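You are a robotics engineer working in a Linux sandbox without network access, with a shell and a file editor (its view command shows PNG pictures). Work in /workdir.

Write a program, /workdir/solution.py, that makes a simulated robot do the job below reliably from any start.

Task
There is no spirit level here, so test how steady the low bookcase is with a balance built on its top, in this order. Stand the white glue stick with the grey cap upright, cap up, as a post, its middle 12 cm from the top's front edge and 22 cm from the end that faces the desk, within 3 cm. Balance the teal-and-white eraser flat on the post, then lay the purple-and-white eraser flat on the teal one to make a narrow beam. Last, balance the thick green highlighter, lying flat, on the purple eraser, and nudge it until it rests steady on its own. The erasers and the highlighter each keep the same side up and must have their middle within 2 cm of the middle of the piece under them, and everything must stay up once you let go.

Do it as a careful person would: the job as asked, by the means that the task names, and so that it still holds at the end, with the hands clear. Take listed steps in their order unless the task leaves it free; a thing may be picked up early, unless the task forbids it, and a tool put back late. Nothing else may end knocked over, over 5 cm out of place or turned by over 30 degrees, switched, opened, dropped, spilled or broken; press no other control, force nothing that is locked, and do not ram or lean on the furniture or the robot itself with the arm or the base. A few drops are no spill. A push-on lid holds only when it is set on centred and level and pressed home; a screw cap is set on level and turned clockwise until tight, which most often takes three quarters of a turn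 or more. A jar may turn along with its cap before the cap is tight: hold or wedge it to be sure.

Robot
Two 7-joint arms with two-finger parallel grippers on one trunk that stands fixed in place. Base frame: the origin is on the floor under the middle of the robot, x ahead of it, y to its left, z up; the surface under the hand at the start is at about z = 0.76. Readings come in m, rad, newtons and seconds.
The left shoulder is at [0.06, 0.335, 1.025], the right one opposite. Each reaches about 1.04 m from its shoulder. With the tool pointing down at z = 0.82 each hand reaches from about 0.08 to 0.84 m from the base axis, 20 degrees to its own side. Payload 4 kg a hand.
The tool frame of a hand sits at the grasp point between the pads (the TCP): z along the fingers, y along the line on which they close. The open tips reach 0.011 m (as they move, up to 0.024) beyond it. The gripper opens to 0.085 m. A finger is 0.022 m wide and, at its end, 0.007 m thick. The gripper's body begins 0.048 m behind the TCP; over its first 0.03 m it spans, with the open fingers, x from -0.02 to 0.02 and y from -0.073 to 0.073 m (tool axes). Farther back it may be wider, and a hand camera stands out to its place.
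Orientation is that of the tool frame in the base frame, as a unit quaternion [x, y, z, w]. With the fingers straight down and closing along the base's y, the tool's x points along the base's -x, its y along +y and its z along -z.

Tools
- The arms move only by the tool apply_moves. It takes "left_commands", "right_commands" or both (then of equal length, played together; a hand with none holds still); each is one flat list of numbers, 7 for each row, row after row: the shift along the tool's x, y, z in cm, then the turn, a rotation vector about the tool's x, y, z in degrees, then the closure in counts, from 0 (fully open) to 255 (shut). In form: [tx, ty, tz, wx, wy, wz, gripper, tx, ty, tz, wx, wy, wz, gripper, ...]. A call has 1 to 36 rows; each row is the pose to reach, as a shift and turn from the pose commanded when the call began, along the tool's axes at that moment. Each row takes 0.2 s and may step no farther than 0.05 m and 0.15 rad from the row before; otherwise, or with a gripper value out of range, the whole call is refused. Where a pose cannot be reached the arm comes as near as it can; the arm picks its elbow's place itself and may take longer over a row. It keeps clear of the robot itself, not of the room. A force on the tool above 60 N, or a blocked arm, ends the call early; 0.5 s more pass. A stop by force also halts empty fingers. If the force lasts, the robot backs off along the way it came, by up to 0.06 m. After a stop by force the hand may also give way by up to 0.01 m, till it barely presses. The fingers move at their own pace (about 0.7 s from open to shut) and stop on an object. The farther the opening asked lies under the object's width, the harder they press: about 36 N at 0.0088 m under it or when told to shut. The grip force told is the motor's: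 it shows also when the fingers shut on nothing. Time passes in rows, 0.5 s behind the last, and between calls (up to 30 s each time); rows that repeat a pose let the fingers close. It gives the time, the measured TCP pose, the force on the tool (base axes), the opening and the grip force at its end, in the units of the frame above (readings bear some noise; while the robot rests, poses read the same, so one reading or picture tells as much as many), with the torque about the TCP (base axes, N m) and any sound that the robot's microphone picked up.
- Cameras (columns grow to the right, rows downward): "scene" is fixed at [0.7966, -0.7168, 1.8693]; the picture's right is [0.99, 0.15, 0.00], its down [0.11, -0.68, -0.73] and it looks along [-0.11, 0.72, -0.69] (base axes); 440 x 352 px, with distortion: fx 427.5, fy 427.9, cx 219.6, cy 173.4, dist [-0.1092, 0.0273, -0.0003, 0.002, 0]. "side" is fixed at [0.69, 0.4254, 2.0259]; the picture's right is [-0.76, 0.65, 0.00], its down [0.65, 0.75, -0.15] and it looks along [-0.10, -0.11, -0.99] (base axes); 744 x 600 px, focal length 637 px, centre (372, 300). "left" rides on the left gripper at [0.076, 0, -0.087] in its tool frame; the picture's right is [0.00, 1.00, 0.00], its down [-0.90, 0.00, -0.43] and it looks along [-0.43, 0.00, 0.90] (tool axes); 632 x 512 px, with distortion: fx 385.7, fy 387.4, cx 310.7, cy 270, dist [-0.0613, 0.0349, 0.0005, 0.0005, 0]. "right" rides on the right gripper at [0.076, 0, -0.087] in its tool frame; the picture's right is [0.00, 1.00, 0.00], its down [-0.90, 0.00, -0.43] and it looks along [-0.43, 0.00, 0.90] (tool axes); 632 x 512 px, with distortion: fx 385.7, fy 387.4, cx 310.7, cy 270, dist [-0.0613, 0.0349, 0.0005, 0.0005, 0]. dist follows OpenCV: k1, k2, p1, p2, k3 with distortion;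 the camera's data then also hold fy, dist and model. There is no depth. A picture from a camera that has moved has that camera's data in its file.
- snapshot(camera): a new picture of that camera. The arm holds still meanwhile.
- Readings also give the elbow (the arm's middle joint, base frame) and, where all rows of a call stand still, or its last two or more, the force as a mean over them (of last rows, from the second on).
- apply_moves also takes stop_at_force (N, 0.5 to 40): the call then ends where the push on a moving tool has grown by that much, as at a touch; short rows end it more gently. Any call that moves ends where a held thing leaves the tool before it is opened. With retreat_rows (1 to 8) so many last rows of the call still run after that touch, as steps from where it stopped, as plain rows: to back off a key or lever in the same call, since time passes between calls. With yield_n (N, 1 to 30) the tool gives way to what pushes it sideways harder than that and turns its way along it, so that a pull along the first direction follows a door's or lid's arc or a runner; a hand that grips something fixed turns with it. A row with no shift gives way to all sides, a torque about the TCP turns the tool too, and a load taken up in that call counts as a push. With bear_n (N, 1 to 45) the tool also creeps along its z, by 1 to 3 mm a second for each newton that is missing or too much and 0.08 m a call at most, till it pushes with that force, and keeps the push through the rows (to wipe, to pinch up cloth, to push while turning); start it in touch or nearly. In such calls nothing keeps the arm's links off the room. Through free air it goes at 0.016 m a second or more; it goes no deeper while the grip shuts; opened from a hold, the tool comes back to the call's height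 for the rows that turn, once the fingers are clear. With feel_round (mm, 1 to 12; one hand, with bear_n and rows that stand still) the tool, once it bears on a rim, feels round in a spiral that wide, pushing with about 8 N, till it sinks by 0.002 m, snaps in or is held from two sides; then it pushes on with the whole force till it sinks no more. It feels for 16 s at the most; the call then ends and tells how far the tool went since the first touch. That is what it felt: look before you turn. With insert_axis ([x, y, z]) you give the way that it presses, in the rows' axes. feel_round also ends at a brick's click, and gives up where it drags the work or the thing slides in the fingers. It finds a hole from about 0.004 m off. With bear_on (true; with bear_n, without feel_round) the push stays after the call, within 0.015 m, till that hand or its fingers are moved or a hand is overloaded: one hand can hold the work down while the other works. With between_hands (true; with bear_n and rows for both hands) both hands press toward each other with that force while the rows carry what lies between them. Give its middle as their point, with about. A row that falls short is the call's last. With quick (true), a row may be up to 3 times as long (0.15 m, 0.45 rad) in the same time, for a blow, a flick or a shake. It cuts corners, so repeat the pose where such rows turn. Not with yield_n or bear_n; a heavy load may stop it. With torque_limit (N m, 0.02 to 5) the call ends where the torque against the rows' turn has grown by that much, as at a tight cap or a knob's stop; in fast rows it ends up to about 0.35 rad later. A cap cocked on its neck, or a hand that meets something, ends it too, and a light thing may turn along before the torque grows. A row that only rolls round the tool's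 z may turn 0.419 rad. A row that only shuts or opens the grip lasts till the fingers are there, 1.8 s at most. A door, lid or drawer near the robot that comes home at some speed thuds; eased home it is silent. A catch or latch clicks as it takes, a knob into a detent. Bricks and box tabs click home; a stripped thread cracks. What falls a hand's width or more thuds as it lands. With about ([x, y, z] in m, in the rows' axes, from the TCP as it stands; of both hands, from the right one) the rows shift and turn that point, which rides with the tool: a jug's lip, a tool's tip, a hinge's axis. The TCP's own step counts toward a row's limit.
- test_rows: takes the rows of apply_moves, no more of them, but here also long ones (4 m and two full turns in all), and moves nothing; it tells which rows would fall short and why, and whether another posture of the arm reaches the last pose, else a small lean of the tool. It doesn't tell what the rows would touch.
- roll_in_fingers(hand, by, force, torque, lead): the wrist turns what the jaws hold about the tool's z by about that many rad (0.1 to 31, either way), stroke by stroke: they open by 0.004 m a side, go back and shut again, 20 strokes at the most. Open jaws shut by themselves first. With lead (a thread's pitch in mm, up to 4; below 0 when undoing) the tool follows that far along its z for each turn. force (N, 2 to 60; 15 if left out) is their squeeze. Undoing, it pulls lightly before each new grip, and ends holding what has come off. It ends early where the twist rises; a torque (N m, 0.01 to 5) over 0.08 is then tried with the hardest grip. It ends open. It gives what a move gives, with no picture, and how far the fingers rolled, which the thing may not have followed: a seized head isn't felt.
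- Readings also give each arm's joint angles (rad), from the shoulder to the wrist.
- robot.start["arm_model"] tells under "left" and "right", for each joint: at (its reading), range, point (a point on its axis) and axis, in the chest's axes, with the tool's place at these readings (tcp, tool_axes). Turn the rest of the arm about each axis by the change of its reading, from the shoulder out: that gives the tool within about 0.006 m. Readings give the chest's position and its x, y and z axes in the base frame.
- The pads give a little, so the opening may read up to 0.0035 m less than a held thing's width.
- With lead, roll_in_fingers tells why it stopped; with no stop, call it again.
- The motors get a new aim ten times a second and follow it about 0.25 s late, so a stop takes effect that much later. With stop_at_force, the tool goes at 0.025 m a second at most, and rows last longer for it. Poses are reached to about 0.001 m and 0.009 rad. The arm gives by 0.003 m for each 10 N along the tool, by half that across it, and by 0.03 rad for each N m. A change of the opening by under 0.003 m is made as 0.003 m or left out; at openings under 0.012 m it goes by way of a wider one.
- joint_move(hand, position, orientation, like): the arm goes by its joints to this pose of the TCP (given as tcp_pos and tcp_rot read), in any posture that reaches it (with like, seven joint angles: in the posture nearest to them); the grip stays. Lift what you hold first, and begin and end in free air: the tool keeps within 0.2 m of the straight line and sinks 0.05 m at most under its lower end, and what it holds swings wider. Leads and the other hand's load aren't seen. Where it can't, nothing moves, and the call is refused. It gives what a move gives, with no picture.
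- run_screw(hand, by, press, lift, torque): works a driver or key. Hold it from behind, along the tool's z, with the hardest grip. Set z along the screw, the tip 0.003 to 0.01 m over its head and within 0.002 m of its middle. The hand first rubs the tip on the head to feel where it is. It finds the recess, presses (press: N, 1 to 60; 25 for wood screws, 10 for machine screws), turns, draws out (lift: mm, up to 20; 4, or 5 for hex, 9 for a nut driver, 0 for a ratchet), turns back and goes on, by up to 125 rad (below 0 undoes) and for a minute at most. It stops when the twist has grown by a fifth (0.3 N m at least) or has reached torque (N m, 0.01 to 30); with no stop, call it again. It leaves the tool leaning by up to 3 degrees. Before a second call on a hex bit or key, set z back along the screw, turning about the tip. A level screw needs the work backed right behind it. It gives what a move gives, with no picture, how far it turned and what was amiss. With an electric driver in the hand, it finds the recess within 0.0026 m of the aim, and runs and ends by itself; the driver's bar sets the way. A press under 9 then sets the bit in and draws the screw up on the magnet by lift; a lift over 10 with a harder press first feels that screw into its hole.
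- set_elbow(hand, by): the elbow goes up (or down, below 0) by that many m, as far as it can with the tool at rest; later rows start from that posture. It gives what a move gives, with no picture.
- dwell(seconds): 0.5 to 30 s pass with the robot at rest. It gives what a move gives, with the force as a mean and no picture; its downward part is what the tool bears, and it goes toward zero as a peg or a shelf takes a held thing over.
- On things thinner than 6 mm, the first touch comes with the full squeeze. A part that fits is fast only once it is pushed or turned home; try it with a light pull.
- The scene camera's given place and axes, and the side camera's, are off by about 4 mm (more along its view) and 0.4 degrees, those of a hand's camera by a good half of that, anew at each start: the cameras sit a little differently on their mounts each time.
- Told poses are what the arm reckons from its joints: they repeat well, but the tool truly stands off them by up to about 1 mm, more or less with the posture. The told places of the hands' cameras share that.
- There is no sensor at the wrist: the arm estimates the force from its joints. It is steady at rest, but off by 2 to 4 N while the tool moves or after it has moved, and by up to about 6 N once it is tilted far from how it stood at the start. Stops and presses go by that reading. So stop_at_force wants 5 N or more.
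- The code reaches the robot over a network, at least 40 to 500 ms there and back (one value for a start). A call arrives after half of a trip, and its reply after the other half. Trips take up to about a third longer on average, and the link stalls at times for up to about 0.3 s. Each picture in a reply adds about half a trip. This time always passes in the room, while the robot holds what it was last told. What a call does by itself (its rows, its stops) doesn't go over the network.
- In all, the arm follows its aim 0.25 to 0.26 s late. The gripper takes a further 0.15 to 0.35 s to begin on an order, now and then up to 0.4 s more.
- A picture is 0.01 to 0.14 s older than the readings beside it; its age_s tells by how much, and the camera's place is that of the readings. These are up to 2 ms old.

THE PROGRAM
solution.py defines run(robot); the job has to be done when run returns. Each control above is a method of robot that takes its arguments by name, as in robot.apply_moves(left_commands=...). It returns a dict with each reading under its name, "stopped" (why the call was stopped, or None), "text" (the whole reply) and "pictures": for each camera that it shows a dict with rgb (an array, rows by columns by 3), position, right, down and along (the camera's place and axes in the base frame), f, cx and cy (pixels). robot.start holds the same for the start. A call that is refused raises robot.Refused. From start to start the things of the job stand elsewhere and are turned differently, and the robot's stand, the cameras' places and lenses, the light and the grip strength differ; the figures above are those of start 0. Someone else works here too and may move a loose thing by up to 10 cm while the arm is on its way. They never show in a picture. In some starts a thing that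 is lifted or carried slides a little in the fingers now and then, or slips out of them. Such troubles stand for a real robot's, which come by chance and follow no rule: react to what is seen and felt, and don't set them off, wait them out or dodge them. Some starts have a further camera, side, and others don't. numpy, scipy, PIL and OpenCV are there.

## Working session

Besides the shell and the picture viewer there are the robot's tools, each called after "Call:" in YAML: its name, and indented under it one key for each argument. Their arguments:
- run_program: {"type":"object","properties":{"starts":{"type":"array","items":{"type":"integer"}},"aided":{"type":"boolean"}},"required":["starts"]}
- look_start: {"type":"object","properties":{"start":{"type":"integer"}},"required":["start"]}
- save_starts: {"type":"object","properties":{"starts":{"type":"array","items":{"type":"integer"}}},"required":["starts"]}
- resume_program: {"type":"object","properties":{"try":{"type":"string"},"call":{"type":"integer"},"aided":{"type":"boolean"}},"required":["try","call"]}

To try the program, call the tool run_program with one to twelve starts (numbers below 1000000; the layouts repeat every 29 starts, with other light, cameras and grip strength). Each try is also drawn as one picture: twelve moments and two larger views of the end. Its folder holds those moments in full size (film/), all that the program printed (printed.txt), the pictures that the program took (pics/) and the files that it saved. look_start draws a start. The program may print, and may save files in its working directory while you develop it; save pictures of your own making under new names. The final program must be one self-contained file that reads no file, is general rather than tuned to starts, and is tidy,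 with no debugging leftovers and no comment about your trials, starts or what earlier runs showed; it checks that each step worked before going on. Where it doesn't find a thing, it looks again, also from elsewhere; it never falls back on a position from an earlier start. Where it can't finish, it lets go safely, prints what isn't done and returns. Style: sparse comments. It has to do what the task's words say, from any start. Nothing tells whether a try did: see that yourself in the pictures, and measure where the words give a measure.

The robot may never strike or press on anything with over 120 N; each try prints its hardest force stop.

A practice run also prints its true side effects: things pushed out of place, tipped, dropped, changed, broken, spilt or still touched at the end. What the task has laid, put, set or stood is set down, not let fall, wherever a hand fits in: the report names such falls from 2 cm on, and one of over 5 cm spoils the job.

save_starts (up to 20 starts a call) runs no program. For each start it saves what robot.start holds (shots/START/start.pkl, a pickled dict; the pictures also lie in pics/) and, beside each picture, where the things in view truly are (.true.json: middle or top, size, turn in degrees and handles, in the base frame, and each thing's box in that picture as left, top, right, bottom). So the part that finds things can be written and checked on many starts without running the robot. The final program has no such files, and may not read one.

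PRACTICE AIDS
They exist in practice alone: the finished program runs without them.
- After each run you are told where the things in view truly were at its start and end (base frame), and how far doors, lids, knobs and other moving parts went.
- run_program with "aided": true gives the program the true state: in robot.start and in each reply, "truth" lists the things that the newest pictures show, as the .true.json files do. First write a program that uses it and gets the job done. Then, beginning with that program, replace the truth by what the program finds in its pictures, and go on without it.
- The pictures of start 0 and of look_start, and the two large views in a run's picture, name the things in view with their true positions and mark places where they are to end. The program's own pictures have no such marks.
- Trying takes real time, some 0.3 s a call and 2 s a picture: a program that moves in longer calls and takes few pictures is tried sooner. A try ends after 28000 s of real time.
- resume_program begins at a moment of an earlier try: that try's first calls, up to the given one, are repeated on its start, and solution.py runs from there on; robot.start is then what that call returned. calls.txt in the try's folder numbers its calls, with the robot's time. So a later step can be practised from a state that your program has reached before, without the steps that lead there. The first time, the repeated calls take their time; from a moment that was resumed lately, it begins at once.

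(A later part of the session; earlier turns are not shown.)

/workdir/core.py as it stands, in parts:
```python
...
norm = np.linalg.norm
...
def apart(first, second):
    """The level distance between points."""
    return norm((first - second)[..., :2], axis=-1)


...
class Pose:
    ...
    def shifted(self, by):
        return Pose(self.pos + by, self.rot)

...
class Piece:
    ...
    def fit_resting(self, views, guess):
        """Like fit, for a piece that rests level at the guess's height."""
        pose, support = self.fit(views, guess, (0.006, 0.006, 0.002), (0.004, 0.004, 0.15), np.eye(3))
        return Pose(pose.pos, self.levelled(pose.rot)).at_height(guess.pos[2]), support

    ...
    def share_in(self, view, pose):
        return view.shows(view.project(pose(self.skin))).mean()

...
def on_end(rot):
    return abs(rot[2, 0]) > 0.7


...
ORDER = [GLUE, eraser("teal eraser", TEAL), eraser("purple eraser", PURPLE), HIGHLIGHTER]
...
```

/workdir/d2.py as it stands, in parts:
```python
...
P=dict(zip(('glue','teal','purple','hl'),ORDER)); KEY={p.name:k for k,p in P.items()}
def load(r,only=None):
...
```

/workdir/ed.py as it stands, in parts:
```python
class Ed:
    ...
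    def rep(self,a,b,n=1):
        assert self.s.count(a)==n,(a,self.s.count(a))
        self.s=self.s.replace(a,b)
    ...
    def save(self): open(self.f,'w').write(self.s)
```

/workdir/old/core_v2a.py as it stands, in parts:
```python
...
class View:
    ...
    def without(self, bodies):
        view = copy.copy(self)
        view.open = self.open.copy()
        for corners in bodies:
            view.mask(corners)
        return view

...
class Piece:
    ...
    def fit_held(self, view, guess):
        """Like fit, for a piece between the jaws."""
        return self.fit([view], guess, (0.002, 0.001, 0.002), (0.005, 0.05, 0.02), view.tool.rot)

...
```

```bash
cd /workdir && sed -n 1230,1522p core.py; cat dbg.py
```

```text
            raise Trouble("the hand could not rise")

    def travel(self, goal, opening):
        """Takes the empty hand up and over to a high pose; a wound-up arm is unfolded in free air first."""
        self.rise()
        self.arm.opening = opening
        _, way = self.scene.route(self.arm.aim, goal, opening)
        if way and not self.arm.is_wound_up() and self.arm.move(*way[1:]):
            return
        self.arm.move(Pose(HOME.pos, self.arm.aim.rot))
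        if apart(self.arm.tool.pos, HOME.pos) > 0.06:
            raise Trouble("the hand could not draw back")
        self.arm.unfold(HOME)
        _, way = self.scene.route(HOME, goal, opening)
        if not way:
            raise Trouble("the hand has no free way")
        self.arm.go(*way[1:])

    def approach(self, piece, choose):
        """Comes down to the grasp that `choose` gives, looking at each stage; starts over if the piece has moved.

        Returns the grasp, or None if there is none."""
        scene, stage = self.scene, 0
        for _ in range(18):
            if piece not in scene.where:
                raise Trouble(f"the {piece.name} is not where it was")
            pose = scene.where[piece]
            if stage == 0:
                planned, grasp = pose.rot, choose()
                if not grasp:
                    return None
            tool = Pose(pose.pos, aligning(planned[:, 0], pose.rot[:, 0]) @ planned) * grasp.tool
            _, way = scene.access(piece, tool, grasp.opening)
            if not way:
                stage = 0
                continue
            if stage == 0:
                self.travel(way[2], grasp.opening)
            elif stage == 1:
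                self.arm.go(way[2], way[1], step=0.02)
            else:
                self.arm.go(tool.at_height(self.arm.aim.pos[2]))
                if not self.arm.move(tool, step=0.006, guard=8):
                    self.rise()
                    stage = 0
            scene.refresh(self.look())
            if piece not in scene.where or not scene.where[piece].is_near(pose, (0.006, 0.005, 0.003)[stage], 0.2):
                stage = 0
            elif stage == 2:
                return grasp
            else:
                stage += 1
        raise Trouble(f"the {piece.name} did not keep still")

    def feel_top(self):
        """Finds the top's true height with the fingertips, which have to close a hair above it."""
        arm, start, seen = self.arm, self.arm.aim, self.scene.top.z
        arm.go(start.shifted(min(0, seen + 0.004 - arm.lowest()) * UP), step=0.004)
        touched, felt = arm.lower_to_touch(0.011), arm.lowest()
        if not touched or abs(felt - seen) > 0.005:
            arm.go(start)
            raise Trouble("the fingers did not find the top")
        self.scene.set_top_height(felt)
        self.top_felt = True
        arm.go(start.shifted((felt - seen) * UP))

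    def grip(self, grasp):
        """Shuts the jaws on the piece and measures how it sits in them."""
        piece, arm = grasp.piece, self.arm
        if not (self.top_felt or on_end(self.scene.where[piece].rot) or self.scene.under(piece)):
            self.feel_top()
        arm.jaws(grasp.width - SQUEEZE, 12 if grasp.skew else 6)
        view = self.look()
        guess = view.tool * grasp.held
        guess = Pose(guess.pos, piece.levelled(guess.rot)).at_height(self.scene.where[piece].pos[2])
        lengthwise = guess.rot[:, 0] * [1, 1, 0]
        pose, support = max((piece.fit_resting([view], guess.shifted(k * lengthwise)) for k in (0, -0.005, 0.005)),
                            key=lambda fit: fit[1])
        if abs(arm.gap - grasp.width) > 0.003 or support < 0.4:
            arm.jaws(grasp.opening, 6)
            raise Trouble(f"the fingers did not get the {piece.name} squarely")
        pose = Pose(pose.pos, guess.rot)
        if piece.is_round:
            pose = piece.by_lettering([view], pose)
        grasp.held = view.tool.inverse() * pose
        grasp.held.pos[1] = 0
        for _ in range(3):
            pose, support = piece.fit_held(view, pose)
        grasp.seen, grasp.support = view.tool.inverse() * pose, min(support, 0.95)
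        self.load = grasp
        del self.scene.where[piece]

    def check_load(self):
        """Checks that the load is still held, and follows any slide by the change in its picture."""
        load, piece = self.load, self.load.piece
        if self.arm.gap < load.width - 0.0035 and self.arm.squeeze < 5:
            self.load = None
            self.arm.wait(1.5)
            raise Trouble(f"the {piece.name} slipped out of the fingers")
        view = self.look()
        before, pads = view.tool * load.seen, view.tool([0, 0, 0.01])
        fits = [piece.fit_held(view, before)]
        if fits[0][1] < 0.8 * load.support:
            drops = np.arange(-0.004, 0.5 * np.ptp(before(piece.skin)[:, 2]), 0.004)
            fits += [piece.fit_held(view, before.shifted(-drop * UP).turned(swing * view.tool.rot[:, 1], pads))
                     for drop in drops for swing in rad(np.arange(-30, 31, 6))]
        pose, support = max(fits, key=lambda f: f[1] - 2 * norm(f[0].pos - before.pos) - 0.4 * norm(before.turn_to(f[0])))
        if support < 0.35:
            raise Trouble(f"the {piece.name} can't be made out in the fingers")
        if not pose.is_near(before, 0.002, rad(3)):
            seen = view.tool.inverse() * pose
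            load.held, load.seen = seen * load.seen.inverse() * load.held, seen
            load.held.pos[1] = 0
        return view

    # Carrying and setting down

    def carry(self, way):
        """Follows a way in short legs, checking the load after each; returns the last view, or None to plan anew."""
        held, view = self.load.held, None
        for leg in [pose for first, second in zip(way, way[1:]) for pose in first.way_to(second, 0.09, 1.0)]:
            goal = leg * held * self.load.held.inverse()
            if view and goal.is_near(self.arm.aim, 0.003, 0.02):
                continue
            arrived = self.arm.move(goal, step=0.012, swing=0.1)
            view = self.check_load()
            if not arrived or not self.load.held.is_near(held, 0.01, rad(6)):
                return None
        return view

    def deliver(self, to_balance):
        for _ in range(4):
            plan = self.scene.way_for(self.load, self.arm.aim, to_balance)
            if not plan:
                raise Trouble(f"there is no way to carry the {self.load.piece.name}")
            goal, way = plan
            if view := self.carry(way):
                break
        else:
            raise Trouble(f"the {self.load.piece.name} could not be carried")
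        if to_balance and self.scene.built:
            self.check_balance(view)
            self.carry([self.arm.aim, (goal * self.load.held.inverse()).shifted(CARRY_HEIGHT * UP)])
        self.set_down(goal)

    def check_balance(self, view):
        """Checks, as far as the load leaves it in view, that the balance is still there to take it."""
        view = view.without([(view.tool * self.load.held)(self.load.piece.corners)])
        upper = ORDER[self.scene.built - 1]
        known = self.scene.where[upper]
        pose, support = upper.fit_resting([view], known)
        if upper.share_in(view, known) > 0.7 and (support < 0.3 or apart(pose.pos, known.pos) > 0.006):
            raise Trouble(f"the {upper.name} is no longer in its place")

    def set_down(self, goal):
        """Lowers the load onto the goal from just over it and lets go, nudging it back till it rests on its own."""
        load, piece = self.load, self.load.piece
        on_top = piece.bottom(goal) < self.scene.top.z + 0.005
        for _ in range(5):
            for _ in range(4):
                hover = goal.shifted(0.005 * UP)
                self.arm.move(hover * load.held.inverse(), step=0.005, swing=0.05)
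                if (self.check_load().tool * load.held).is_near(hover, 0.0025, rad(3)):
                    break
            touched = self.arm.lower_to_touch(0.025 if on_top else 0.013)
            pose = self.check_load().tool * load.held
            if not touched:
                raise Trouble(f"the {piece.name} found nothing to rest on")
            pose = pose.at_height(goal.pos[2])
            if not pose.is_near(goal, 0.006 if on_top else 0.003, rad(5)):
                continue
            pose = Pose(pose.pos, piece.levelled(pose.rot))
            self.arm.jaws(load.width + 0.006, 10)
            drift = np.zeros(3) if on_top else self.watch(piece, pose)
            if norm(drift) < 0.0015:
                self.scene.where[piece] = pose
                return self.let_go()
            goal = goal.shifted(-0.0015 * drift / norm(drift))
            self.arm.jaws(load.width - SQUEEZE, 8)
        raise Trouble(f"the {piece.name} would not rest steady")

    def watch(self, piece, pose):
        """How far a round piece creeps towards one of the parted fingers."""
        if not piece.is_round:
            return np.zeros(3)
        self.arm.wait(2.5)
        now, support = piece.fit_resting([self.look()], pose)
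        sideways = self.arm.aim.rot[:, 1]
        return sideways * ((now.pos - pose.pos) @ sideways) * (support > 0.25)

    def let_go(self):
        piece, width, self.load = self.load.piece, self.load.width, None
        roomy = piece in self.scene.where and self.scene.access(piece, self.arm.aim, width + 0.03)[0] < 1
        self.arm.jaws(width + (0.03 if roomy else 0.012), 4)
        self.rise()

    def free_hand(self):
        """Sets down whatever is held, on a free spot or else on what is right below."""
        try:
            if self.load:
                self.arm.jaws(self.load.width - SQUEEZE, 4)
                self.check_load()
                self.deliver(False)
        except Trouble:
            if self.load:
                self.arm.lower_to_touch(self.arm.aim.pos[2] - self.scene.top.z)
                self.let_go()

    # The job

    def transfer(self, piece, to_balance):
        """Takes a piece to the balance, or to a handier place and attitude on the top; tells whether there is a way."""
        grasp = self.approach(piece, lambda: self.scene.best_grasp(piece, to_balance))
        if grasp:
            self.grip(grasp)
            self.scene.built = min(self.scene.built, ORDER.index(piece))
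            self.deliver(to_balance)
        return bool(grasp)

    def roll_back(self, piece):
        """Rolls a round piece under the fingertips towards having its lettering up; tells whether there is a way."""
        if not self.approach(piece, lambda: self.scene.best_stroke(piece)):
            return False
        stroke = self.scene.stroke(piece)
        if not self.arm.lower_to_touch(0.009):
            raise Trouble(f"the fingers did not find the {piece.name}")
        self.arm.move(self.arm.aim.shifted(-0.001 * UP))
        self.arm.move(self.arm.aim.shifted(stroke), step=0.0015)
        self.arm.move(self.arm.aim.shifted(0.03 * UP), step=0.004)
        self.scene.where[piece] = self.scene.where[piece].shifted(stroke / 2)
        return True

    def advance(self):
        """Puts the next piece on the balance, or makes one move that brings that nearer."""
        scene, piece = self.scene, ORDER[self.scene.built]
        self.find_missing()
        if piece not in scene.where:
            others = [other for other in scene.loose() if other in scene.where and not scene.over(other)]
            if others:
                self.transfer(scene.chance.choice(others), False)
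            raise Trouble(f"the {piece.name} is nowhere to be seen")
        if scene.hemmed_in not in scene.where:
            others = scene.in_the_way(piece)
            if not others and (self.transfer(piece, True) or piece is HIGHLIGHTER and self.roll_back(piece)):
                return
            scene.hemmed_in = (others or [piece])[0]
        if not scene.over(scene.hemmed_in) and self.transfer(scene.hemmed_in, False):
            scene.hemmed_in = None
        elif not any(self.transfer(other, False) for other in scene.blockers(scene.hemmed_in)):
            piece, scene.hemmed_in = scene.hemmed_in, None
            raise Trouble(f"there is no room to take the {piece.name}")

    def attempt(self, step):
        try:
            step()
            return True
        except (Trouble, self.robot.Refused) as trouble:
            print(f"Setback: {trouble}.")
            return False

    def build(self):
        failures = 0
        for _ in range(40):
            failures = 0 if self.attempt(self.advance) else failures + 1
            self.scene.variety = 0.4 * max(0, failures - 1)
            self.attempt(self.free_hand)
            if self.attempt(self.inspect) and self.scene.built == len(ORDER):
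                self.arm.wait(3)
                self.attempt(self.inspect)
            if self.scene.built == len(ORDER) or failures == 8:
                return

    def withdraw(self):
        self.free_hand()
        self.travel(HOME, FULL_GAP)

    def report(self):
        for level, piece in enumerate(ORDER):
            if not self.scene or level >= self.scene.built:
                print(f"Not done: the {piece.name} is not in its place.")
            elif level:
                print(f"The {piece.name} lies {1000 * self.scene.offset(piece):.0f} mm off the middle of the piece below.")
            else:
                x, y = 100 * self.scene.top.measure(self.scene.where[piece].pos)
                print(f"The {piece.name} stands {x:.1f} cm from the front edge and {y:.1f} cm from the desk end.")


def run(robot):
    builder = Builder(robot)
    if builder.attempt(builder.survey):
        builder.attempt(builder.build)
        builder.attempt(builder.withdraw)
    builder.report()


# ---- development wrapper (not part of the final program) ----
import pickle, time, traceback
_run = run
_KEY = {'glue stick': 'glue', 'teal eraser': 'teal', 'purple eraser': 'purple', 'highlighter': 'hl'}
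class _Spy:
    def __init__(self, robot):
        self.robot, self.start, self.Refused = robot, robot.start, robot.Refused
        self.T = {'teal': dict(centre=[0.73, 0.38, 0.906]), 'purple': dict(centre=[0.74, 0.03, 0.906])}
        self.seen = set(); self.log = []; self.b = None; self.lines = []; self.n = 0; self.clock = 0
        self.hook(robot.start)
    def say(self, *a, loud=False):
        s = '[%d %.0fs] ' % (self.n, self.clock) + ' '.join(str(np.round(x, 4)) if isinstance(x, (np.ndarray, float)) else str(x) for x in a)
        self.lines.append(s)
        if loud: print(s)
    def held(self):
        return _KEY[self.b.load.piece.name] if self.b and self.b.load else None
    def hook(self, r):
        self.clock = r.get('clock', self.clock)
        if 'truth' not in r: return
        T, new = self.T, {}
        er = [t for t in r['truth'] if t['name'] == 'eraser']
        if len(er) == 2: new['teal'], new['purple'] = er
        elif len(er) == 1: new[min(('teal', 'purple'), key=lambda n: norm(np.subtract(T[n]['centre'], er[0]['centre'])))] = er[0]
        for t in r['truth']:
            if t['name'] == 'glue stick': new['glue'] = t
            if t['name'] == 'highlighter': new['hl'] = t
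        for n, t in new.items():
            if n != self.held() and n in T and norm(np.subtract(T[n]['centre'], t['centre'])) > 0.003:
                self.say('MOVED', n, T[n]['centre'], t['centre'], t['yaw'], t['tilt'], 'tcp', self.b.arm.tool.pos if self.b else 0)
            T[n] = t
        self.seen = set(new)
    def __getattr__(self, name):
        f = getattr(self.robot, name)
        def call(**kw):
            r = f(**kw); self.n += 1; self.hook(r)
            if r.get('stopped'): self.say('STOP', r['stopped'][:90], np.array(r.get('left_tcp_pos', 0)), np.array(r.get('left_ft_force', 0)))
            if name == 'joint_move': self.say('UNFOLD')
            if name == 'snapshot':
                st = [f.name for f in traceback.extract_stack() if not f.name.endswith('2')][:-2]
                a = self.b.arm; sc = self.b.scene
                self.log.append(dict(tag='/'.join(st[-2:]), n=self.n, pic=r['pictures']['left'], pos=a.tool.pos, rot=a.tool.rot, gap=a.gap, T=dict(self.T), seen=set(self.seen),
                                     load=self.held(), built=sc.built if sc else 0, where={_KEY[p.name]: (q.pos, q.rot) for p, q in sc.where.items()} if sc else {},
                                     held=self.b.load and (self.b.load.held.pos, self.b.load.held.rot), z=sc and sc.top.z))
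            return r
        return call
def _desc(piece, q):
    return '%s(%.3f %.3f %.3f yaw %.0f up %.0f)' % (_KEY[piece.name], *q.pos, np.degrees(bearing(q.rot[:, 0])), np.degrees(np.arccos(np.clip(piece.upper_side(q.rot)[2], -1, 1))))
def _tdesc(t):
    return '(%.3f %.3f %.3f az %.0f tilt %.0f)' % (*t.pos, np.degrees(bearing(t.rot[:, 2])), np.degrees(np.arccos(-t.rot[2, 2])))
def run(robot, main=None):
    spy = _Spy(robot); aided = 'truth' in robot.start
    def err(piece, pose):
        k = _KEY[piece.name]
        return np.round(1000 * (pose.pos - spy.T[k]['centre']), 1) if aided and k in spy.seen else None
    def wrap(cls, name, after, before=None):
        f = getattr(cls, name)
        def g2(self, *a, **k):
            x = before(self, *a) if before else None
            t = time.process_time()
            try: r = f(self, *a, **k)
            except Trouble as e:
                if not getattr(e, 'said', 0): spy.say('TROUBLE', name, e); e.said = 1
                raise
            spy.cpu = round(time.process_time() - t, 1)
            after(self, r, x, *a)
            return r
        setattr(cls, name, g2)
    wrap(Builder, '__init__', lambda s, r, x, *a: setattr(spy, 'b', s))
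    def held(s, v, old):
        L = s.load
        spy.say('HELD', L.piece.name, 'err', err(L.piece, v.tool * L.held), 'slide', np.round(1000 * (L.held.pos - old.pos), 1), round(np.degrees(norm(old.turn_to(L.held))), 1), 'gap', round(1000 * float(s.arm.gap), 1), 'cpu', spy.cpu)
    wrap(Builder, 'check_load', held, lambda s: s.load.held)
    wrap(Builder, 'grip', lambda s, r, x, g: spy.say('GRIP', _desc(g.piece, s.arm.tool * g.held), 'err', err(g.piece, s.arm.tool * g.held), 'sup', round(g.support, 2), 'gap', round(1000 * float(s.arm.gap), 1), 'J', np.round(s.arm.joints, 1)))
    wrap(Builder, 'feel_top', lambda s, r, x: spy.say('TOP', x, s.scene.top.z), lambda s: s.scene.top.z)
    wrap(Builder, 'watch', lambda s, r, x, p, q: spy.say('WATCH', p.name, r * 1000))
    wrap(Builder, 'let_go', lambda s, r, x: spy.say('LETGO', x, 'J', np.round(s.arm.joints, 1)), lambda s: s.load.piece in s.scene.where and _desc(s.load.piece, s.scene.where[s.load.piece]))
    for name in ('approach', 'deliver', 'set_down', 'travel', 'advance', 'survey', 'inspect', 'roll_back'): wrap(Builder, name, lambda *a: 0)
    def loose(s, r, x, v):
        spy.say('LOOSE', *['%s%s' % (_desc(p, s.where[p]), '' if err(p, s.where[p]) is None else err(p, s.where[p])) if p in s.where else 'MISSING ' + p.name for p in s.loose()], 'cpu', spy.cpu)
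    wrap(Scene, 'refresh', loose)
    wrap(Scene, 'review', lambda s, r, x, v: spy.say('REVIEW', s.built, *['%s%s' % (_desc(p, s.where[p]), '' if err(p, s.where[p]) is None else err(p, s.where[p])) for p in s.stack()]))
    wrap(Scene, 'best_grasp', lambda s, g, x, p, b: spy.say('GRASP', p.name, b, g and _tdesc(s.where[p] * g.tool), g and round(np.degrees(g.skew)), g and round(1000 * g.opening), 'cpu', spy.cpu))
    wrap(Scene, 'best_stroke', lambda s, g, x, p: spy.say('STROKE', g and _tdesc(s.where[p] * g.tool), s.stroke(p)))
    wrap(Scene, 'way_for', lambda s, r, x, L, st, b: s is spy.b.scene and r and spy.say('WAY', _desc(L.piece, r[0]), *[_tdesc(t) for t in r[1][1:]], 'cpu', spy.cpu))
    wrap(Arm, 'lower_to_touch', lambda s, r, z, d: spy.say('TOUCH', r, round(1000 * (z - s.tool.pos[2]), 1), s.force), lambda s, d: s.tool.pos[2])
    wrap(Arm, 'play', lambda s, r, x, rows: r or spy.say('SHORT', _tdesc(s.tool), 'for', _tdesc(rows[-1][0]), 'J', np.round(s.joints, 1)))
    try: (main or _run)(spy)
    finally:
        spy.say('END', 'cpu', round(time.process_time()), loud=True)
        open('dbg.txt', 'w').write('\n'.join(spy.lines) + '\n')
        for l in spy.log:
            l['pic'] = dict(l['pic']); l['pic']['rgb'] = cv2.imencode('.png', l['pic']['rgb'])[1]
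        pickle.dump(spy.log, open('log2.pkl', 'wb'))
```

```bash
cd /workdir && ls runs | tail -12; ls runs/017*20* ; f=$(ls runs/017*20*/dbg.txt || find runs -name dbg.txt | grep 017 | grep 20); grep -v HELD $f | cut -c1-260 | tail -50; cat p2.py; cat p3.py; cat exp.py
```

```text
016_start24
016_start26
016_start27
016_start28
017_start16
017_start17
017_start20
017_start24
017_start26
017_start29
017_start30
017_start31
calls.txt
dbg.txt
film
film.png
log2.pkl
pics
printed.txt
solution.py
[165 236s] REVIEW 0
[165 236s] GRASP glue stick True None None None cpu 0.0
[165 236s] GRASP glue stick False None None None cpu 0.0
[165 236s] GRASP glue stick False (0.763 0.138 0.929 az 3 tilt 40) 0 55 cpu 1.6
[165 236s] GRASP highlighter False None None None cpu 0.0
[165 236s] TROUBLE advance there is no room to take the glue stick
[169 241s] LOOSE glue(0.773 0.138 0.914 yaw -177 up 90)[-0.2 -0.4  0.6] teal(0.729 0.379 0.907 yaw -91 up 0)[-1.3 -1.1  0.8] purple(0.741 0.029 0.907 yaw 0 up 0)[ 0.8 -1.3  0.8] hl(0.780 0.100 0.909 yaw 0 up 0)[-0.1  0.5  1.5] cpu 0.0
[169 241s] LOOSE glue(0.772 0.138 0.914 yaw -177 up 90)[-0.9  0.5  0.6] teal(0.729 0.379 0.907 yaw -91 up 0)[-1.5 -1.1  0.8] purple(0.741 0.029 0.907 yaw 0 up 0)[ 0.8 -0.6  0.8] hl(0.780 0.101 0.909 yaw 0 up 0)[-0.2  0.6  1.5] cpu 0.0
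[169 241s] REVIEW 0
[169 241s] GRASP glue stick True None None None cpu 0.0
[169 241s] GRASP glue stick False None None None cpu 0.0
[169 241s] GRASP glue stick False (0.766 0.138 0.930 az 3 tilt 33) 0 55 cpu 1.1
[169 241s] GRASP highlighter False None None None cpu 0.0
[169 241s] TROUBLE advance there is no room to take the glue stick
[173 246s] LOOSE glue(0.773 0.137 0.914 yaw -177 up 90)[-0.4 -0.7  0.6] teal(0.729 0.379 0.907 yaw -91 up 0)[-1.5 -1.1  0.8] purple(0.741 0.029 0.907 yaw 0 up 0)[ 0.6 -1.5  0.8] hl(0.780 0.101 0.909 yaw 0 up 0)[-0.2  0.6  1.5] cpu 0.0
[173 246s] LOOSE glue(0.772 0.138 0.914 yaw -177 up 90)[-0.8  0.4  0.6] teal(0.729 0.379 0.907 yaw -91 up 0)[-1.3 -0.9  0.8] purple(0.741 0.029 0.907 yaw 0 up 0)[ 0.9 -0.8  0.8] hl(0.780 0.100 0.909 yaw 0 up 0)[-0.2  0.5  1.5] cpu 0.0
[173 246s] REVIEW 0
[173 246s] GRASP glue stick True None None None cpu 0.0
[173 246s] GRASP glue stick False None None None cpu 0.0
[173 246s] GRASP glue stick False (0.763 0.138 0.929 az 3 tilt 40) 0 55 cpu 2.1
[173 246s] GRASP highlighter False None None None cpu 0.0
[173 246s] TROUBLE advance there is no room to take the glue stick
[177 252s] LOOSE glue(0.772 0.137 0.914 yaw -177 up 90)[-0.5 -0.5  0.6] teal(0.729 0.379 0.907 yaw -91 up 0)[-1.3 -0.9  0.8] purple(0.740 0.029 0.907 yaw 0 up 0)[ 0.5 -1.3  0.8] hl(0.780 0.100 0.909 yaw 0 up 0)[-0.2  0.5  1.5] cpu 0.0
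[177 252s] LOOSE glue(0.772 0.139 0.914 yaw -177 up 90)[-1.   0.5  0.6] teal(0.728 0.379 0.907 yaw -91 up 0)[-1.5 -0.9  0.8] purple(0.741 0.029 0.907 yaw 0 up 0)[ 0.7 -0.6  0.8] hl(0.780 0.101 0.909 yaw 0 up 0)[-0.3  0.5  1.5] cpu 0.0
[177 252s] REVIEW 0
[177 252s] GRASP glue stick True None None None cpu 0.0
[177 252s] GRASP glue stick False None None None cpu 0.0
[177 252s] GRASP glue stick False (0.766 0.138 0.930 az 3 tilt 33) 0 55 cpu 0.7
[177 252s] GRASP highlighter False None None None cpu 0.0
[177 252s] TROUBLE advance there is no room to take the glue stick
[181 257s] LOOSE glue(0.773 0.138 0.914 yaw -177 up 90)[-0.3 -0.5  0.6] teal(0.728 0.379 0.907 yaw -91 up 0)[-1.5 -0.9  0.8] purple(0.741 0.029 0.907 yaw 0 up 0)[ 0.8 -1.2  0.8] hl(0.780 0.101 0.909 yaw 0 up 0)[-0.3  0.5  1.5] cpu 0.0
[181 257s] LOOSE glue(0.772 0.139 0.914 yaw -177 up 90)[-1.   0.6  0.6] teal(0.728 0.379 0.907 yaw -91 up 0)[-1.6 -0.7  0.8] purple(0.741 0.029 0.907 yaw 1 up 0)[ 0.8 -0.6  0.8] hl(0.780 0.101 0.909 yaw 0 up 0)[-0.4  0.6  1.5] cpu 0.0
[181 257s] REVIEW 0
[181 257s] GRASP glue stick True None None None cpu 0.0
[181 257s] GRASP glue stick False None None None cpu 0.0
[181 257s] GRASP glue stick False (0.766 0.138 0.930 az 3 tilt 33) 0 55 cpu 1.6
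[181 257s] GRASP highlighter False None None None cpu 0.0
[181 257s] TROUBLE advance there is no room to take the glue stick
[185 263s] LOOSE glue(0.773 0.137 0.914 yaw -177 up 90)[-0.3 -0.5  0.6] teal(0.728 0.379 0.907 yaw -91 up 0)[-1.6 -0.7  0.8] purple(0.741 0.029 0.907 yaw 0 up 0)[ 0.7 -1.4  0.8] hl(0.780 0.101 0.909 yaw 0 up 0)[-0.4  0.6  1.5] cpu 0.0
[185 263s] LOOSE glue(0.772 0.139 0.914 yaw -177 up 90)[-0.9  0.5  0.6] teal(0.728 0.379 0.907 yaw -90 up 0)[-1.7 -1.   0.8] purple(0.741 0.029 0.907 yaw 0 up 0)[ 0.8 -0.6  0.8] hl(0.780 0.101 0.909 yaw 0 up 0)[-0.2  0.5  1.5] cpu 0.1
[185 263s] REVIEW 0
[185 263s] GRASP glue stick True None None None cpu 0.0
[185 263s] GRASP glue stick False None None None cpu 0.0
[185 263s] GRASP glue stick False (0.763 0.138 0.929 az 3 tilt 40) 0 55 cpu 0.5
[185 263s] GRASP highlighter False None None None cpu 0.0
[185 263s] TROUBLE advance there is no room to take the glue stick
[189 267s] LOOSE glue(0.773 0.137 0.914 yaw -177 up 90)[-0.4 -0.7  0.6] teal(0.728 0.379 0.907 yaw -90 up 0)[-1.7 -1.   0.8] purple(0.741 0.029 0.907 yaw 1 up 0)[ 0.6 -1.3  0.8] hl(0.780 0.101 0.909 yaw 0 up 0)[-0.2  0.5  1.5] cpu 0.0
[189 267s] LOOSE glue(0.772 0.138 0.914 yaw -177 up 90)[-0.8  0.3  0.6] teal(0.728 0.379 0.907 yaw -90 up 0)[-1.7 -1.1  0.8] purple(0.741 0.029 0.907 yaw 0 up 0)[ 1.  -1.   0.8] hl(0.780 0.100 0.909 yaw 0 up 0)[-0.2  0.4  1.5] cpu 0.0
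[189 267s] REVIEW 0
[190 270s] END cpu 47
from p1 import *
import os, copy
if not os.path.exists('sc.pkl'):
    sc=scene_of('runs/011_start1'); pickle.dump((sc.top,[(sc.where[p].pos,sc.where[p].rot) for p in ORDER]),open('sc.pkl','wb'))
top,W=pickle.load(open('sc.pkl','rb'))
def fresh():
    sc=Scene(top); sc.where={p:Pose(*w) for p,w in zip(ORDER,W)}; return sc
def free(sc,p,pose,gap=0.002):
    pts=sc.obstacles([p]); pts=pts[pts[:,2]<top.z+0.1]
    h=p.size/2
    return box_distance(pose.inverse()(pts),-h,h).min()>gap and top.holds(pose(p.skin),0.002).all() and apart(pose.pos,np.array([0.845,0.58,0]))>0.11
def scatter(sc,p,rng,rot,mid,sd):
    while 1:
        pose=p.resting(Pose([*(mid[:2]+rng.normal(0,sd,2)),0],turn(rng.uniform(0,7)*UP)@rot),top.z)
        if free(sc,p,pose): sc.where[p]=pose; return
def case(kind,seed):
    rng=np.random.default_rng(seed); sc=fresh(); site=sc.site()
    if kind=='stand':
        while 1:
            pose=GLUE.resting(Pose([rng.uniform(0.70,0.96),rng.uniform(0.01,0.73),0],turn([0,-np.pi/2,0])),top.z)
            if free(sc,GLUE,pose,0.012): sc.where[GLUE]=pose; return sc
    if kind=='lie': scatter(sc,GLUE,rng,np.eye(3),site,0.07); return sc
    if kind=='capdown': scatter(sc,GLUE,rng,turn([0,np.pi/2,0]),site,0.07); return sc
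    k={'teal':1,'purple':2,'hl':3}[kind.split('_')[0]]
    for _ in range(k): transfer(sc,ORDER[sc.built],True,False)
    roll={'up':0,'edge':np.pi/2,'down':np.pi}[kind.split('_')[1]]
    scatter(sc,ORDER[k],rng,turn([roll,0,0]),site+[-0.02,0,0],0.07); return sc
if __name__=='__main__':
    if len(sys.argv)>2 and sys.argv[2].isdigit(): print(plan(case(sys.argv[1],int(sys.argv[2]))))
    else:
        for kind in sys.argv[1:]:
            res=[]; t=time.time()
            for seed in range(int(os.environ.get("M",0)),int(os.environ.get("N",30))):
                try: res.append(plan(case(kind,seed),False))
                except Trouble: res.append(-2)
            print(kind,res,round(time.time()-t),flush=True)
from p2 import *
from collections import Counter
def why(sc,tool,gap,points,load=None):
    line = tool([0, 0, -HAND]) - SHOULDER
    if norm(line)>=REACH: return 'reach'
    if arm_strain(tool)==np.inf: return 'wrist'
    c=hand_corners(tool,gap)
    if sc.top.depth - sc.top.measure(c)[0].max()<0.002: return 'wall'
    if sc.strain(tool,gap,np.array([[0,0,0.]]))==np.inf: return 'top'
    if sc.strain(tool,gap,sc.top.fixtures,load)==np.inf: return 'fixt'
    if sc.strain(tool,gap,points,load)==np.inf: return 'piece'
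    return None
def report(sc,p):
    pose=sc.where[p]; pts=sc.obstacles([p,*sc.under(p)]); C=Counter()
    for cost,g in grasps(p,pose):
        t=pose*g.tool
        w=why(sc,t,g.opening,pts)
        if not w:
            for q in t.way_to(sc.raised(t),0.015,1):
                w=why(sc,q,g.opening,pts)
                if w: w='up-'+w; break
        if not w and next(sc.places(g,None),None) is None: w='noseat'
        C[w]+=1
    return desc(p,pose),dict(C)
if __name__=='__main__':
    for kind,seeds in (('stand',(1,8,18,21)),('lie',(0,1,2,4,7,8)),('teal_up',(2,10,23,24,25,26)),('purple_up',(1,2,17,21,27)),('hl_up',(1,2,11,14,23,24))):
        for s in seeds:
            sc=case(kind,s); print(kind,s,*report(sc,ORDER[sc.built]))

_dbg_run = run
_G = [[0.818, 0.064], [0.692, 0.308], [0.693, 0.443], [0.89, 0.397], [0.919, 0.293], [0.833, 0.371], [0.956, 0.144], [0.732, 0.28], [0.923, 0.307], [0.94, 0.296], [0.874, 0.364], [0.741, 0.153], [0.771, 0.274], [0.908, 0.094], [0.909, 0.29], [0.855, 0.317], [0.93, 0.258], [0.771, 0.353], [0.944, 0.171], [0.699, 0.148], [0.879, 0.107], [0.906, 0.131], [0.813, 0.294], [0.94, 0.113], [0.912, 0.241], [0.778, 0.402], [0.929, 0.186], [0.889, 0.127], [0.904, 0.113]]
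def upto(b, n):
    for _ in range(8):
        if b.scene.built >= n: return
        b.attempt(b.advance); b.attempt(b.free_hand); b.attempt(b.inspect)
def push(b, deg, z=0.985, length=0.06):
    sc = b.scene; post = sc.where[GLUE].pos; d = heading(rad(deg)); rot = tool_axes(outward_at(post), rad(40))
    tool = Pose([*(post - 0.05 * d)[:2], z] - rot @ lowest_edge(0), rot)
    b.travel(sc.raised(tool), 0); b.arm.move(tool); b.arm.move(tool.shifted((0.02 + length) * d), step=0.006); b.arm.wait(2)
    b.arm.move(sc.raised(b.arm.aim))
def wrong_side(b, piece, times):
    global detour
    old = detour
    for k in range(times):
        detour = lambda p, q: 10 * abs(p.upper_side(q.rot)[2] + k) + 0.2 * old(p, Pose(q.pos, q.rot @ turn([np.pi * (k == 0), 0, 0])))
        if k == 0 and times == 2: detour = lambda p, q: 10 * abs(q.rot[2, 2]) + old(p, q.rolled(np.pi)) * (abs(q.rot[2, 2]) < 0.5)
        b.attempt(lambda: b.transfer(piece, False)); b.attempt(b.free_hand); b.attempt(b.inspect)
    detour = old
def roll(b, angles):
    old = Scene.stroke, HIGHLIGHTER.is_right_way_up
    HIGHLIGHTER.is_right_way_up = lambda *a: False
    for a in angles:
        Scene.stroke = lambda s, p: np.cross(UP, s.where[p].rot[:, 0]) * p.size[2] * rad(a)
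        b.attempt(lambda: b.roll_back(HIGHLIGHTER)); b.attempt(b.inspect)
        b.robot.say('STAGED roll', a, b.robot.T['hl'], _desc(HIGHLIGHTER, b.scene.where[HIGHLIGHTER]))
    Scene.stroke, HIGHLIGHTER.is_right_way_up = old
def drop(b, piece, shift, lift=0.02):
    sc = b.scene; g = b.approach(piece, lambda: sc.best_grasp(piece, True)); b.grip(g)
    goal, way = sc.way_for(g, b.arm.aim, True); b.carry(way)
    if shift is not None: b.carry([b.arm.aim, (goal * g.held.inverse()).shifted(lift * UP), (goal * g.held.inverse()).shifted(lift * UP + np.array([*shift, 0]))])
    b.arm.jaws(g.width + 0.02, 1); b.arm.wait(2); b.load = None
SCEN = {
    0: lambda b: (upto(b, 1), push(b, -90)),
    1: lambda b: (upto(b, 3), push(b, -50, 0.96, 0.02)),
    2: lambda b: (upto(b, 2), push(b, 110, 0.96, 0.02)),
    16: lambda b: (upto(b, 1), push(b, 10)),
    17: lambda b: (upto(b, 1), push(b, 80)),
    20: lambda b: (upto(b, 1), push(b, -45)),
    21: lambda b: (wrong_side(b, ORDER[1], 2)),
    22: lambda b: (upto(b, 2), wrong_side(b, ORDER[2], 1)),
    23: lambda b: (roll(b, [50, 50])),
    24: lambda b: (upto(b, 4), push(b, 30, 0.96, 0.03)),
    26: lambda b: (upto(b, 2), drop(b, ORDER[2], (0.05, 0.03))),
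    27: lambda b: (upto(b, 3), drop(b, HIGHLIGHTER, (0.01, -0.02))),
    28: lambda b: (upto(b, 1), drop(b, ORDER[1], (0.015, 0.0))),
}
def main(spy):
    g = [t for t in spy.start['truth'] if t['name'] == 'glue stick']
    b = Builder(spy); b.survey()
    k = int(np.argmin(norm(np.array(_G) - b.scene.where[GLUE].pos[:2], axis=1)))
    b.attempt(lambda: SCEN[k](b))
    spy.say('STAGED', k, loud=True)
    b.attempt(b.inspect)
    spy.say('STATE', *[(n, t['centre'], t['yaw'], t['tilt']) for n, t in spy.T.items() if 'yaw' in t])
    b.attempt(b.build); b.attempt(b.withdraw); b.report()
def run(robot): _dbg_run(robot, main)
```

```bash
cd /workdir && cat p1.py; (N=30 timeout 550 python p2.py lie teal_up purple_up > o1.txt 2>&1 &) ; N=30 timeout 550 python p2.py hl_up teal_edge capdown > o2.txt 2>&1; cat o1.txt o2.txt
```

```text
from d2 import *
import time
def tdesc(t): return '(%.3f %.3f %.3f az %.0f tilt %.0f)' % (*t.pos, np.degrees(bearing(t.rot[:, 2])), np.degrees(np.arccos(-t.rot[2, 2])))
def desc(piece, q):
    return '%s(%.3f %.3f %.3f yaw %.0f up %.0f)' % (KEY[piece.name], *q.pos, np.degrees(bearing(q.rot[:, 0])), np.degrees(np.arccos(np.clip(piece.upper_side(q.rot)[2], -1, 1))))
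def scene_of(run):
    V=load(run,lambda l:False); sc=Scene(Top(V[:4]))
    for p in ORDER: sc.locate(p,V[:4])
    return sc
def transfer(sc,p,bal,loud=True):
    t=time.time(); g=sc.best_grasp(p,bal); t1=time.time()
    if not g:
        if loud: print('  no grasp',p.name,bal,round(t1-t,1))
        return False
    tool=sc.where[p]*g.tool
    pose=tool*g.held
    old=sc.where.pop(p); sc.built=min(sc.built,ORDER.index(p))
    goal,way=sc.way_for(g,tool,bal)
    if loud: print('  ',desc(p,old),'grasp',tdesc(tool),'skew %.0f open %.0f'%(np.degrees(g.skew),1000*g.opening),'->',desc(p,goal),tdesc(goal*g.held.inverse()),'via',tdesc(way[len(way)//2]),tdesc(way[-1]),'t %.1f %.1f'%(t1-t,time.time()-t1))
    sc.where[p]=goal
    if bal: sc.built+=1
    return True
def plan(sc,loud=True):
    for k in range(14):
        if sc.built==4: return k
        p=ORDER[sc.built]
        if sc.hemmed_in not in sc.where:
            bl=sc.in_the_way(p)
            if not bl and transfer(sc,p,True,loud): continue
            sc.hemmed_in=(bl or [p])[0]
        if not sc.over(sc.hemmed_in) and transfer(sc,sc.hemmed_in,False,loud): sc.hemmed_in=None
        elif not any(transfer(sc,o,False,loud) for o in sc.blockers(sc.hemmed_in)): return -1
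    return 99
lie [5, 5, 5, 4, 5, 4, 4, 5, 5, 4, 5, 4, 5, 5, 4, 4, 5, 4, 4, 4, 5, 4, 5, 5, 4, 4, 4, 5, 4, 4] 126
teal_up [3, 3, 3, 3, 3, 3, 3, 3, 3, 3, 3, 3, 3, 3, 3, 3, 3, 6, 3, 3, 3, 3, 3, 3, 6, 5, 3, 3, 3, 3] 46
purple_up [2, 2, 2, 2, 2, 2, 2, 2, 2, 2, 2, 2, 2, 2, 2, 2, 2, 7, 2, 2, 2, 2, 2, 5, 7, 4, 2, 5, 2, 2] 48
hl_up [1, 8, 1, 1, 1, 1, 1, 1, 1, 1, 1, 1, 1, 1, 1, 1, 1, 1, 1, 1, 1, 1, 1, 6, 8, 1, 1, 8, 1, 1] 57
teal_edge [5, 6, 4, 5, 5, 5, 5, 5, 5, 4, 5, 4, 5, 5, 5, 5, 5, 7, 5, 5, 5, 4, 5, 5, 7, 99, 5, 6, 5, 4] 201
```

```bash
cd /workdir && cat d2.py; cat > t34.py <<'E'
from d2 import *
import glob
res={}
for run in sorted(glob.glob('runs/017_*')):
    V=load(run,lambda l:'approach' in l['tag'])
    for v in V[4:]:
        l=v.l
        for p in ORDER[l['built']:]:
            k=KEY[p.name]
            if k not in l['where'] or k not in l['seen']: continue
            pose=Pose(*l['where'][k])
            if on_end(pose.rot) or apart(pose.pos,np.array(l['T'][k]['centre']))>0.003 or p.share_in(v,pose)<0.75: continue
            row=[p.fit_resting([v],pose)[1]]
            for d in (0.015,0.03,0.05):
                f=[p.fit_resting([v],pose.shifted(s*d*pose.rot[:,0])) for s in (1,-1)]
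                row.append(max(s*(apart(q.pos,pose.pos)>0.005) for q,s in f))
            res.setdefault(k,[]).append(row)
for k,r in res.items():
    print(k,len(r)); print(np.round(np.percentile(r,(0,5,25,50,75,95,100),axis=0).T,2))
E
timeout 550 python t34.py
```

```text
import pickle,sys,glob
from core import *
np.set_printoptions(precision=2,suppress=True,linewidth=200)
P=dict(zip(('glue','teal','purple','hl'),ORDER)); KEY={p.name:k for k,p in P.items()}
def load(r,only=None):
    L=pickle.load(open(r+'/log2.pkl','rb')); V=[]
    for i,l in enumerate(L):
        if only and i>3 and not only(l): continue
        l['pic']['rgb']=cv2.imdecode(l['pic']['rgb'],1)
        v=View(l['pic'],Pose(l['pos'],l['rot']),l['gap']); v.__dict__.update({k:l.get(k) for k in('tag','n','T','seen','load','built','where','held','z')}); v.i=i; V.append(v); l['pic']=None
    cam=Camera(V[:4])
    for v in V: cam.prepare(v)
    return V
def truth(v,k):
    T=v.T[k]; R=turn(UP*rad(T['yaw']))
    if k=='glue' and T['tilt']<45: R=turn([0,-np.pi/2,0])
    return Pose(T['centre'],R)
PAL=np.array([(255,0,255),(150,100,50),(255,170,0),(0,0,0),(255,255,255),(0,200,200),(130,0,255),(0,200,0)],np.uint8)
def lab(v): return (PAL[v.label]*(0.4+0.6*v.open[...,None])).astype(np.uint8)
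def save(ims,cols,f='v/a.png'):
    ims=list(ims)
    while len(ims)%cols: ims.append(np.zeros_like(ims[0]))
    cv2.imwrite(f,np.vstack([np.hstack(ims[i:i+cols]) for i in range(0,len(ims),cols)])[...,::-1])
def small(v,w=474,im=None):
    im=cv2.resize(v.rgb.astype(np.uint8) if im is None else im,(w,int(w*.81)),interpolation=cv2.INTER_AREA)
    cv2.putText(im,f'{v.n} {v.tag}',(3,14),0,0.45,(0,255,255),1); return im
def crop(v,pc,pose,S=316,z=None,label=''):
    px=np.clip(v.project(pose(pc.corners)),0,[632,512]); c=(px.min(0)+px.max(0))/2; z=z or S/(1.15*(px.max(0)-px.min(0)).max())
    M=np.array([[z,0,S/2-z*c[0]],[0,z,S/2-z*c[1]]]); im=cv2.warpAffine(v.rgb.astype(np.uint8),M,(S,S),flags=cv2.INTER_CUBIC)
    pts,n,col=pc.outline(v,pose); p=v.project(pose(pts)); off,f=v.edges(p,n,2,col)
    for a,b,o,ff in zip(p,n,off,f):
        q=M@np.r_[a,1]; cv2.circle(im,(int(round(q[0])),int(round(q[1]))),1,(255,255,0) if ff and abs(o)<1.5 else (255,0,0),-1)
    cv2.putText(im,label or f'{v.n} {v.tag}',(3,14),0,0.45,(0,255,255),1)
    return im
if __name__=='__main__':
    ns=list(map(int,sys.argv[4:])); V=load(sys.argv[1],(lambda l:l['n'] in ns) if ns else None)
    if ns: save([small(v,int(sys.argv[3])) for v in V if v.n in ns],int(sys.argv[2]))
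    else: print([(v.n,v.tag) for v in V])Traceback (most recent call last):
  File "/workdir/t34.py", line 7, in <module>
    l=v.l
      ^^^
AttributeError: 'View' object has no attribute 'l'
```

```bash
cd /workdir && sed -i 's/l=v.l$/l=v.__dict__/' t34.py && timeout 550 python t34.py
```

```text
glue 28
[[0.9  0.94 0.98 0.99 1.   1.   1.  ]
 [0.71 0.73 0.76 0.82 0.86 0.89 0.9 ]
 [0.59 0.6  0.64 0.73 0.76 0.85 0.86]
 [0.43 0.5  0.55 0.64 0.7  0.82 0.83]]
purple 59
[[0.68 0.7  0.85 0.89 0.98 1.   1.  ]
 [0.22 0.25 0.28 0.33 0.36 0.46 0.49]
 [0.06 0.08 0.1  0.13 0.16 0.19 0.21]
 [0.02 0.02 0.03 0.05 0.06 0.1  0.32]]
hl 68
[[0.16 0.67 0.83 0.92 0.98 0.99 0.99]
 [0.11 0.37 0.53 0.6  0.67 0.72 0.77]
 [0.07 0.34 0.44 0.51 0.61 0.66 0.74]
 [0.14 0.25 0.44 0.47 0.59 0.65 0.81]]
teal 57
[[0.63 0.67 0.86 0.96 0.98 1.   1.  ]
 [0.19 0.23 0.3  0.36 0.4  0.46 0.57]
 [0.05 0.08 0.13 0.15 0.17 0.26 0.45]
 [0.02 0.02 0.03 0.04 0.05 0.15 0.28]]
```

```bash
cd /workdir && cp core.py old/core_v2a.py && cat ed.py && python - <<'E'
from ed import Ed
e=Ed()
e.rep("""            way = np.r_[0, np.cumsum(norm(sides, axis=1))]
""","""            # Rims get more points than the long sides, which say nothing of a shift along the piece.
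            rim = self.is_round & (corners[hull, 0] == corners[after, 0])
            way = np.r_[0, np.cumsum(norm(sides, axis=1) * np.where(rim, 2, 1 - 0.35 * self.is_round))]
""")
e.save()
E
timeout 550 python t34.py
```

```text
class Ed:
    def __init__(self,f='core.py'): self.f=f; self.s=open(f).read()
    def rep(self,a,b,n=1):
        assert self.s.count(a)==n,(a,self.s.count(a))
        self.s=self.s.replace(a,b)
    def fun(self,name,new,indent=4):
        import re
        pad=' '*indent
        m=list(re.finditer(r'^%sdef %s\(.*?(?=^\n+ {0,%d}[^\s]|\Z)'%(pad,name,indent),self.s,re.S|re.M))
        assert len(m)==1,(name,len(m))
        self.s=self.s[:m[0].start()]+new.lstrip('\n')+self.s[m[0].end():]
    def save(self): open(self.f,'w').write(self.s)
glue 28
[[0.93 0.95 0.98 1.   1.   1.   1.  ]
 [0.63 0.65 0.68 0.71 0.86 0.87 0.9 ]
 [0.42 0.44 0.57 0.59 0.66 0.73 0.77]
 [0.32 0.42 0.5  0.56 0.62 0.7  0.75]]
purple 59
[[0.68 0.7  0.85 0.89 0.98 1.   1.  ]
 [0.22 0.25 0.28 0.33 0.36 0.46 0.49]
 [0.06 0.08 0.1  0.13 0.16 0.19 0.21]
 [0.02 0.02 0.03 0.05 0.06 0.1  0.32]]
hl 68
[[0.18 0.74 0.84 0.93 0.98 0.99 1.  ]
 [0.07 0.25 0.37 0.42 0.5  0.53 0.58]
 [0.08 0.26 0.31 0.35 0.43 0.48 0.53]
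 [0.09 0.19 0.3  0.36 0.39 0.43 0.6 ]]
teal 57
[[0.63 0.67 0.86 0.96 0.98 1.   1.  ]
 [0.19 0.23 0.3  0.36 0.4  0.46 0.57]
 [0.05 0.08 0.13 0.15 0.17 0.26 0.45]
 [0.02 0.02 0.03 0.04 0.05 0.15 0.28]]
```

```bash
cd /workdir && cat > t35.py <<'E'
from d2 import *
import glob, importlib.util
spec=importlib.util.spec_from_file_location('oldc','old/core_v2a.py'); O=importlib.util.module_from_spec(spec); spec.loader.exec_module(O)
OP={'glue':O.GLUE,'hl':O.HIGHLIGHTER}
res={}
for run in sorted(glob.glob('runs/017_*'))+sorted(glob.glob('runs/016_*'))[:4]:
    V=load(run,lambda l:'inspect' in l['tag'] or 'check_load' in l['tag'] or 'approach' in l['tag'])
    for v in V[4:]:
        if v.load in OP and 'check_load' in v.tag:
            k=v.load; pose=v.tool*Pose(*v.held); T=np.array(v.T[k]['centre'])
            if k not in v.seen or norm(pose.pos-T)>0.004: continue
            a=P[k].fit_held(v,pose); b=OP[k].fit_held(v,pose)
            res.setdefault('held '+k,[]).append([b[1],a[1],1000*norm(b[0].pos-T),1000*norm(a[0].pos-T)])
        elif not v.load:
            for k in OP:
                if k not in v.where or k not in v.seen: continue
                pose=Pose(*v.where[k]); T=np.array(v.T[k]['centre'])
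                c=v.without([Pose(*w)(P[o].corners) for o,w in v.where.items() if w[0][2]>pose.pos[2]+0.01])
                if norm(pose.pos-T)>0.004 or P[k].share_in(c,pose)<0.5: continue
                a=P[k].fit_resting([c],pose); b=OP[k].fit_resting([c],pose)
                res.setdefault('%s %s %s'%(k,'up' if on_end(pose.rot) else 'lie','high' if pose.pos[2]>1 else ''),[]).append([b[1],a[1],1000*apart(b[0].pos,T),1000*apart(a[0].pos,T)])
for k,r in res.items():
    print(k,len(r)); print(np.round(np.percentile(r,(0,5,25,50,75,95,100),axis=0).T,2))
E
timeout 570 python t35.py
```

```text
glue up  199
[[0.56 0.77 0.93 0.98 0.99 1.   1.03]
 [0.57 0.8  0.92 0.97 1.   1.   1.03]
 [0.06 0.19 0.55 0.93 1.38 1.79 3.54]
 [0.08 0.2  0.56 0.94 1.43 1.85 3.99]]
held glue 125
[[0.64 0.76 0.9  0.96 1.   1.03 1.05]
 [0.61 0.78 0.93 0.97 1.   1.02 1.07]
 [0.21 0.37 0.99 1.49 1.74 2.22 3.12]
 [0.2  0.35 0.94 1.37 1.73 2.28 3.14]]
hl lie  295
[[0.5  0.79 0.93 0.95 0.98 0.99 1.06]
 [0.62 0.83 0.94 0.96 0.97 0.99 1.03]
 [0.03 0.25 0.62 1.1  1.49 2.28 2.64]
 [0.06 0.27 0.6  1.07 1.45 2.19 2.58]]
glue lie  109
[[0.9  0.97 0.99 1.   1.   1.   1.  ]
 [0.86 0.96 0.99 1.   1.   1.   1.  ]
 [0.15 0.36 0.62 0.83 1.38 1.68 1.94]
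 [0.17 0.35 0.59 0.81 1.36 1.67 1.92]]
held hl 73
[[0.84 0.87 0.94 0.97 0.98 1.   1.03]
 [0.88 0.93 0.97 0.99 1.   1.02 1.04]
 [0.5  0.74 1.22 1.85 2.34 2.98 3.67]
 [0.31 0.75 1.11 1.56 1.96 2.6  3.3 ]]
hl lie high 34
[[0.88 0.92 0.94 0.96 0.99 0.99 0.99]
 [0.92 0.93 0.96 0.97 0.98 0.99 0.99]
 [0.22 0.43 0.6  0.93 1.45 2.19 2.32]
 [0.21 0.44 0.63 0.96 1.45 2.18 2.34]]
```

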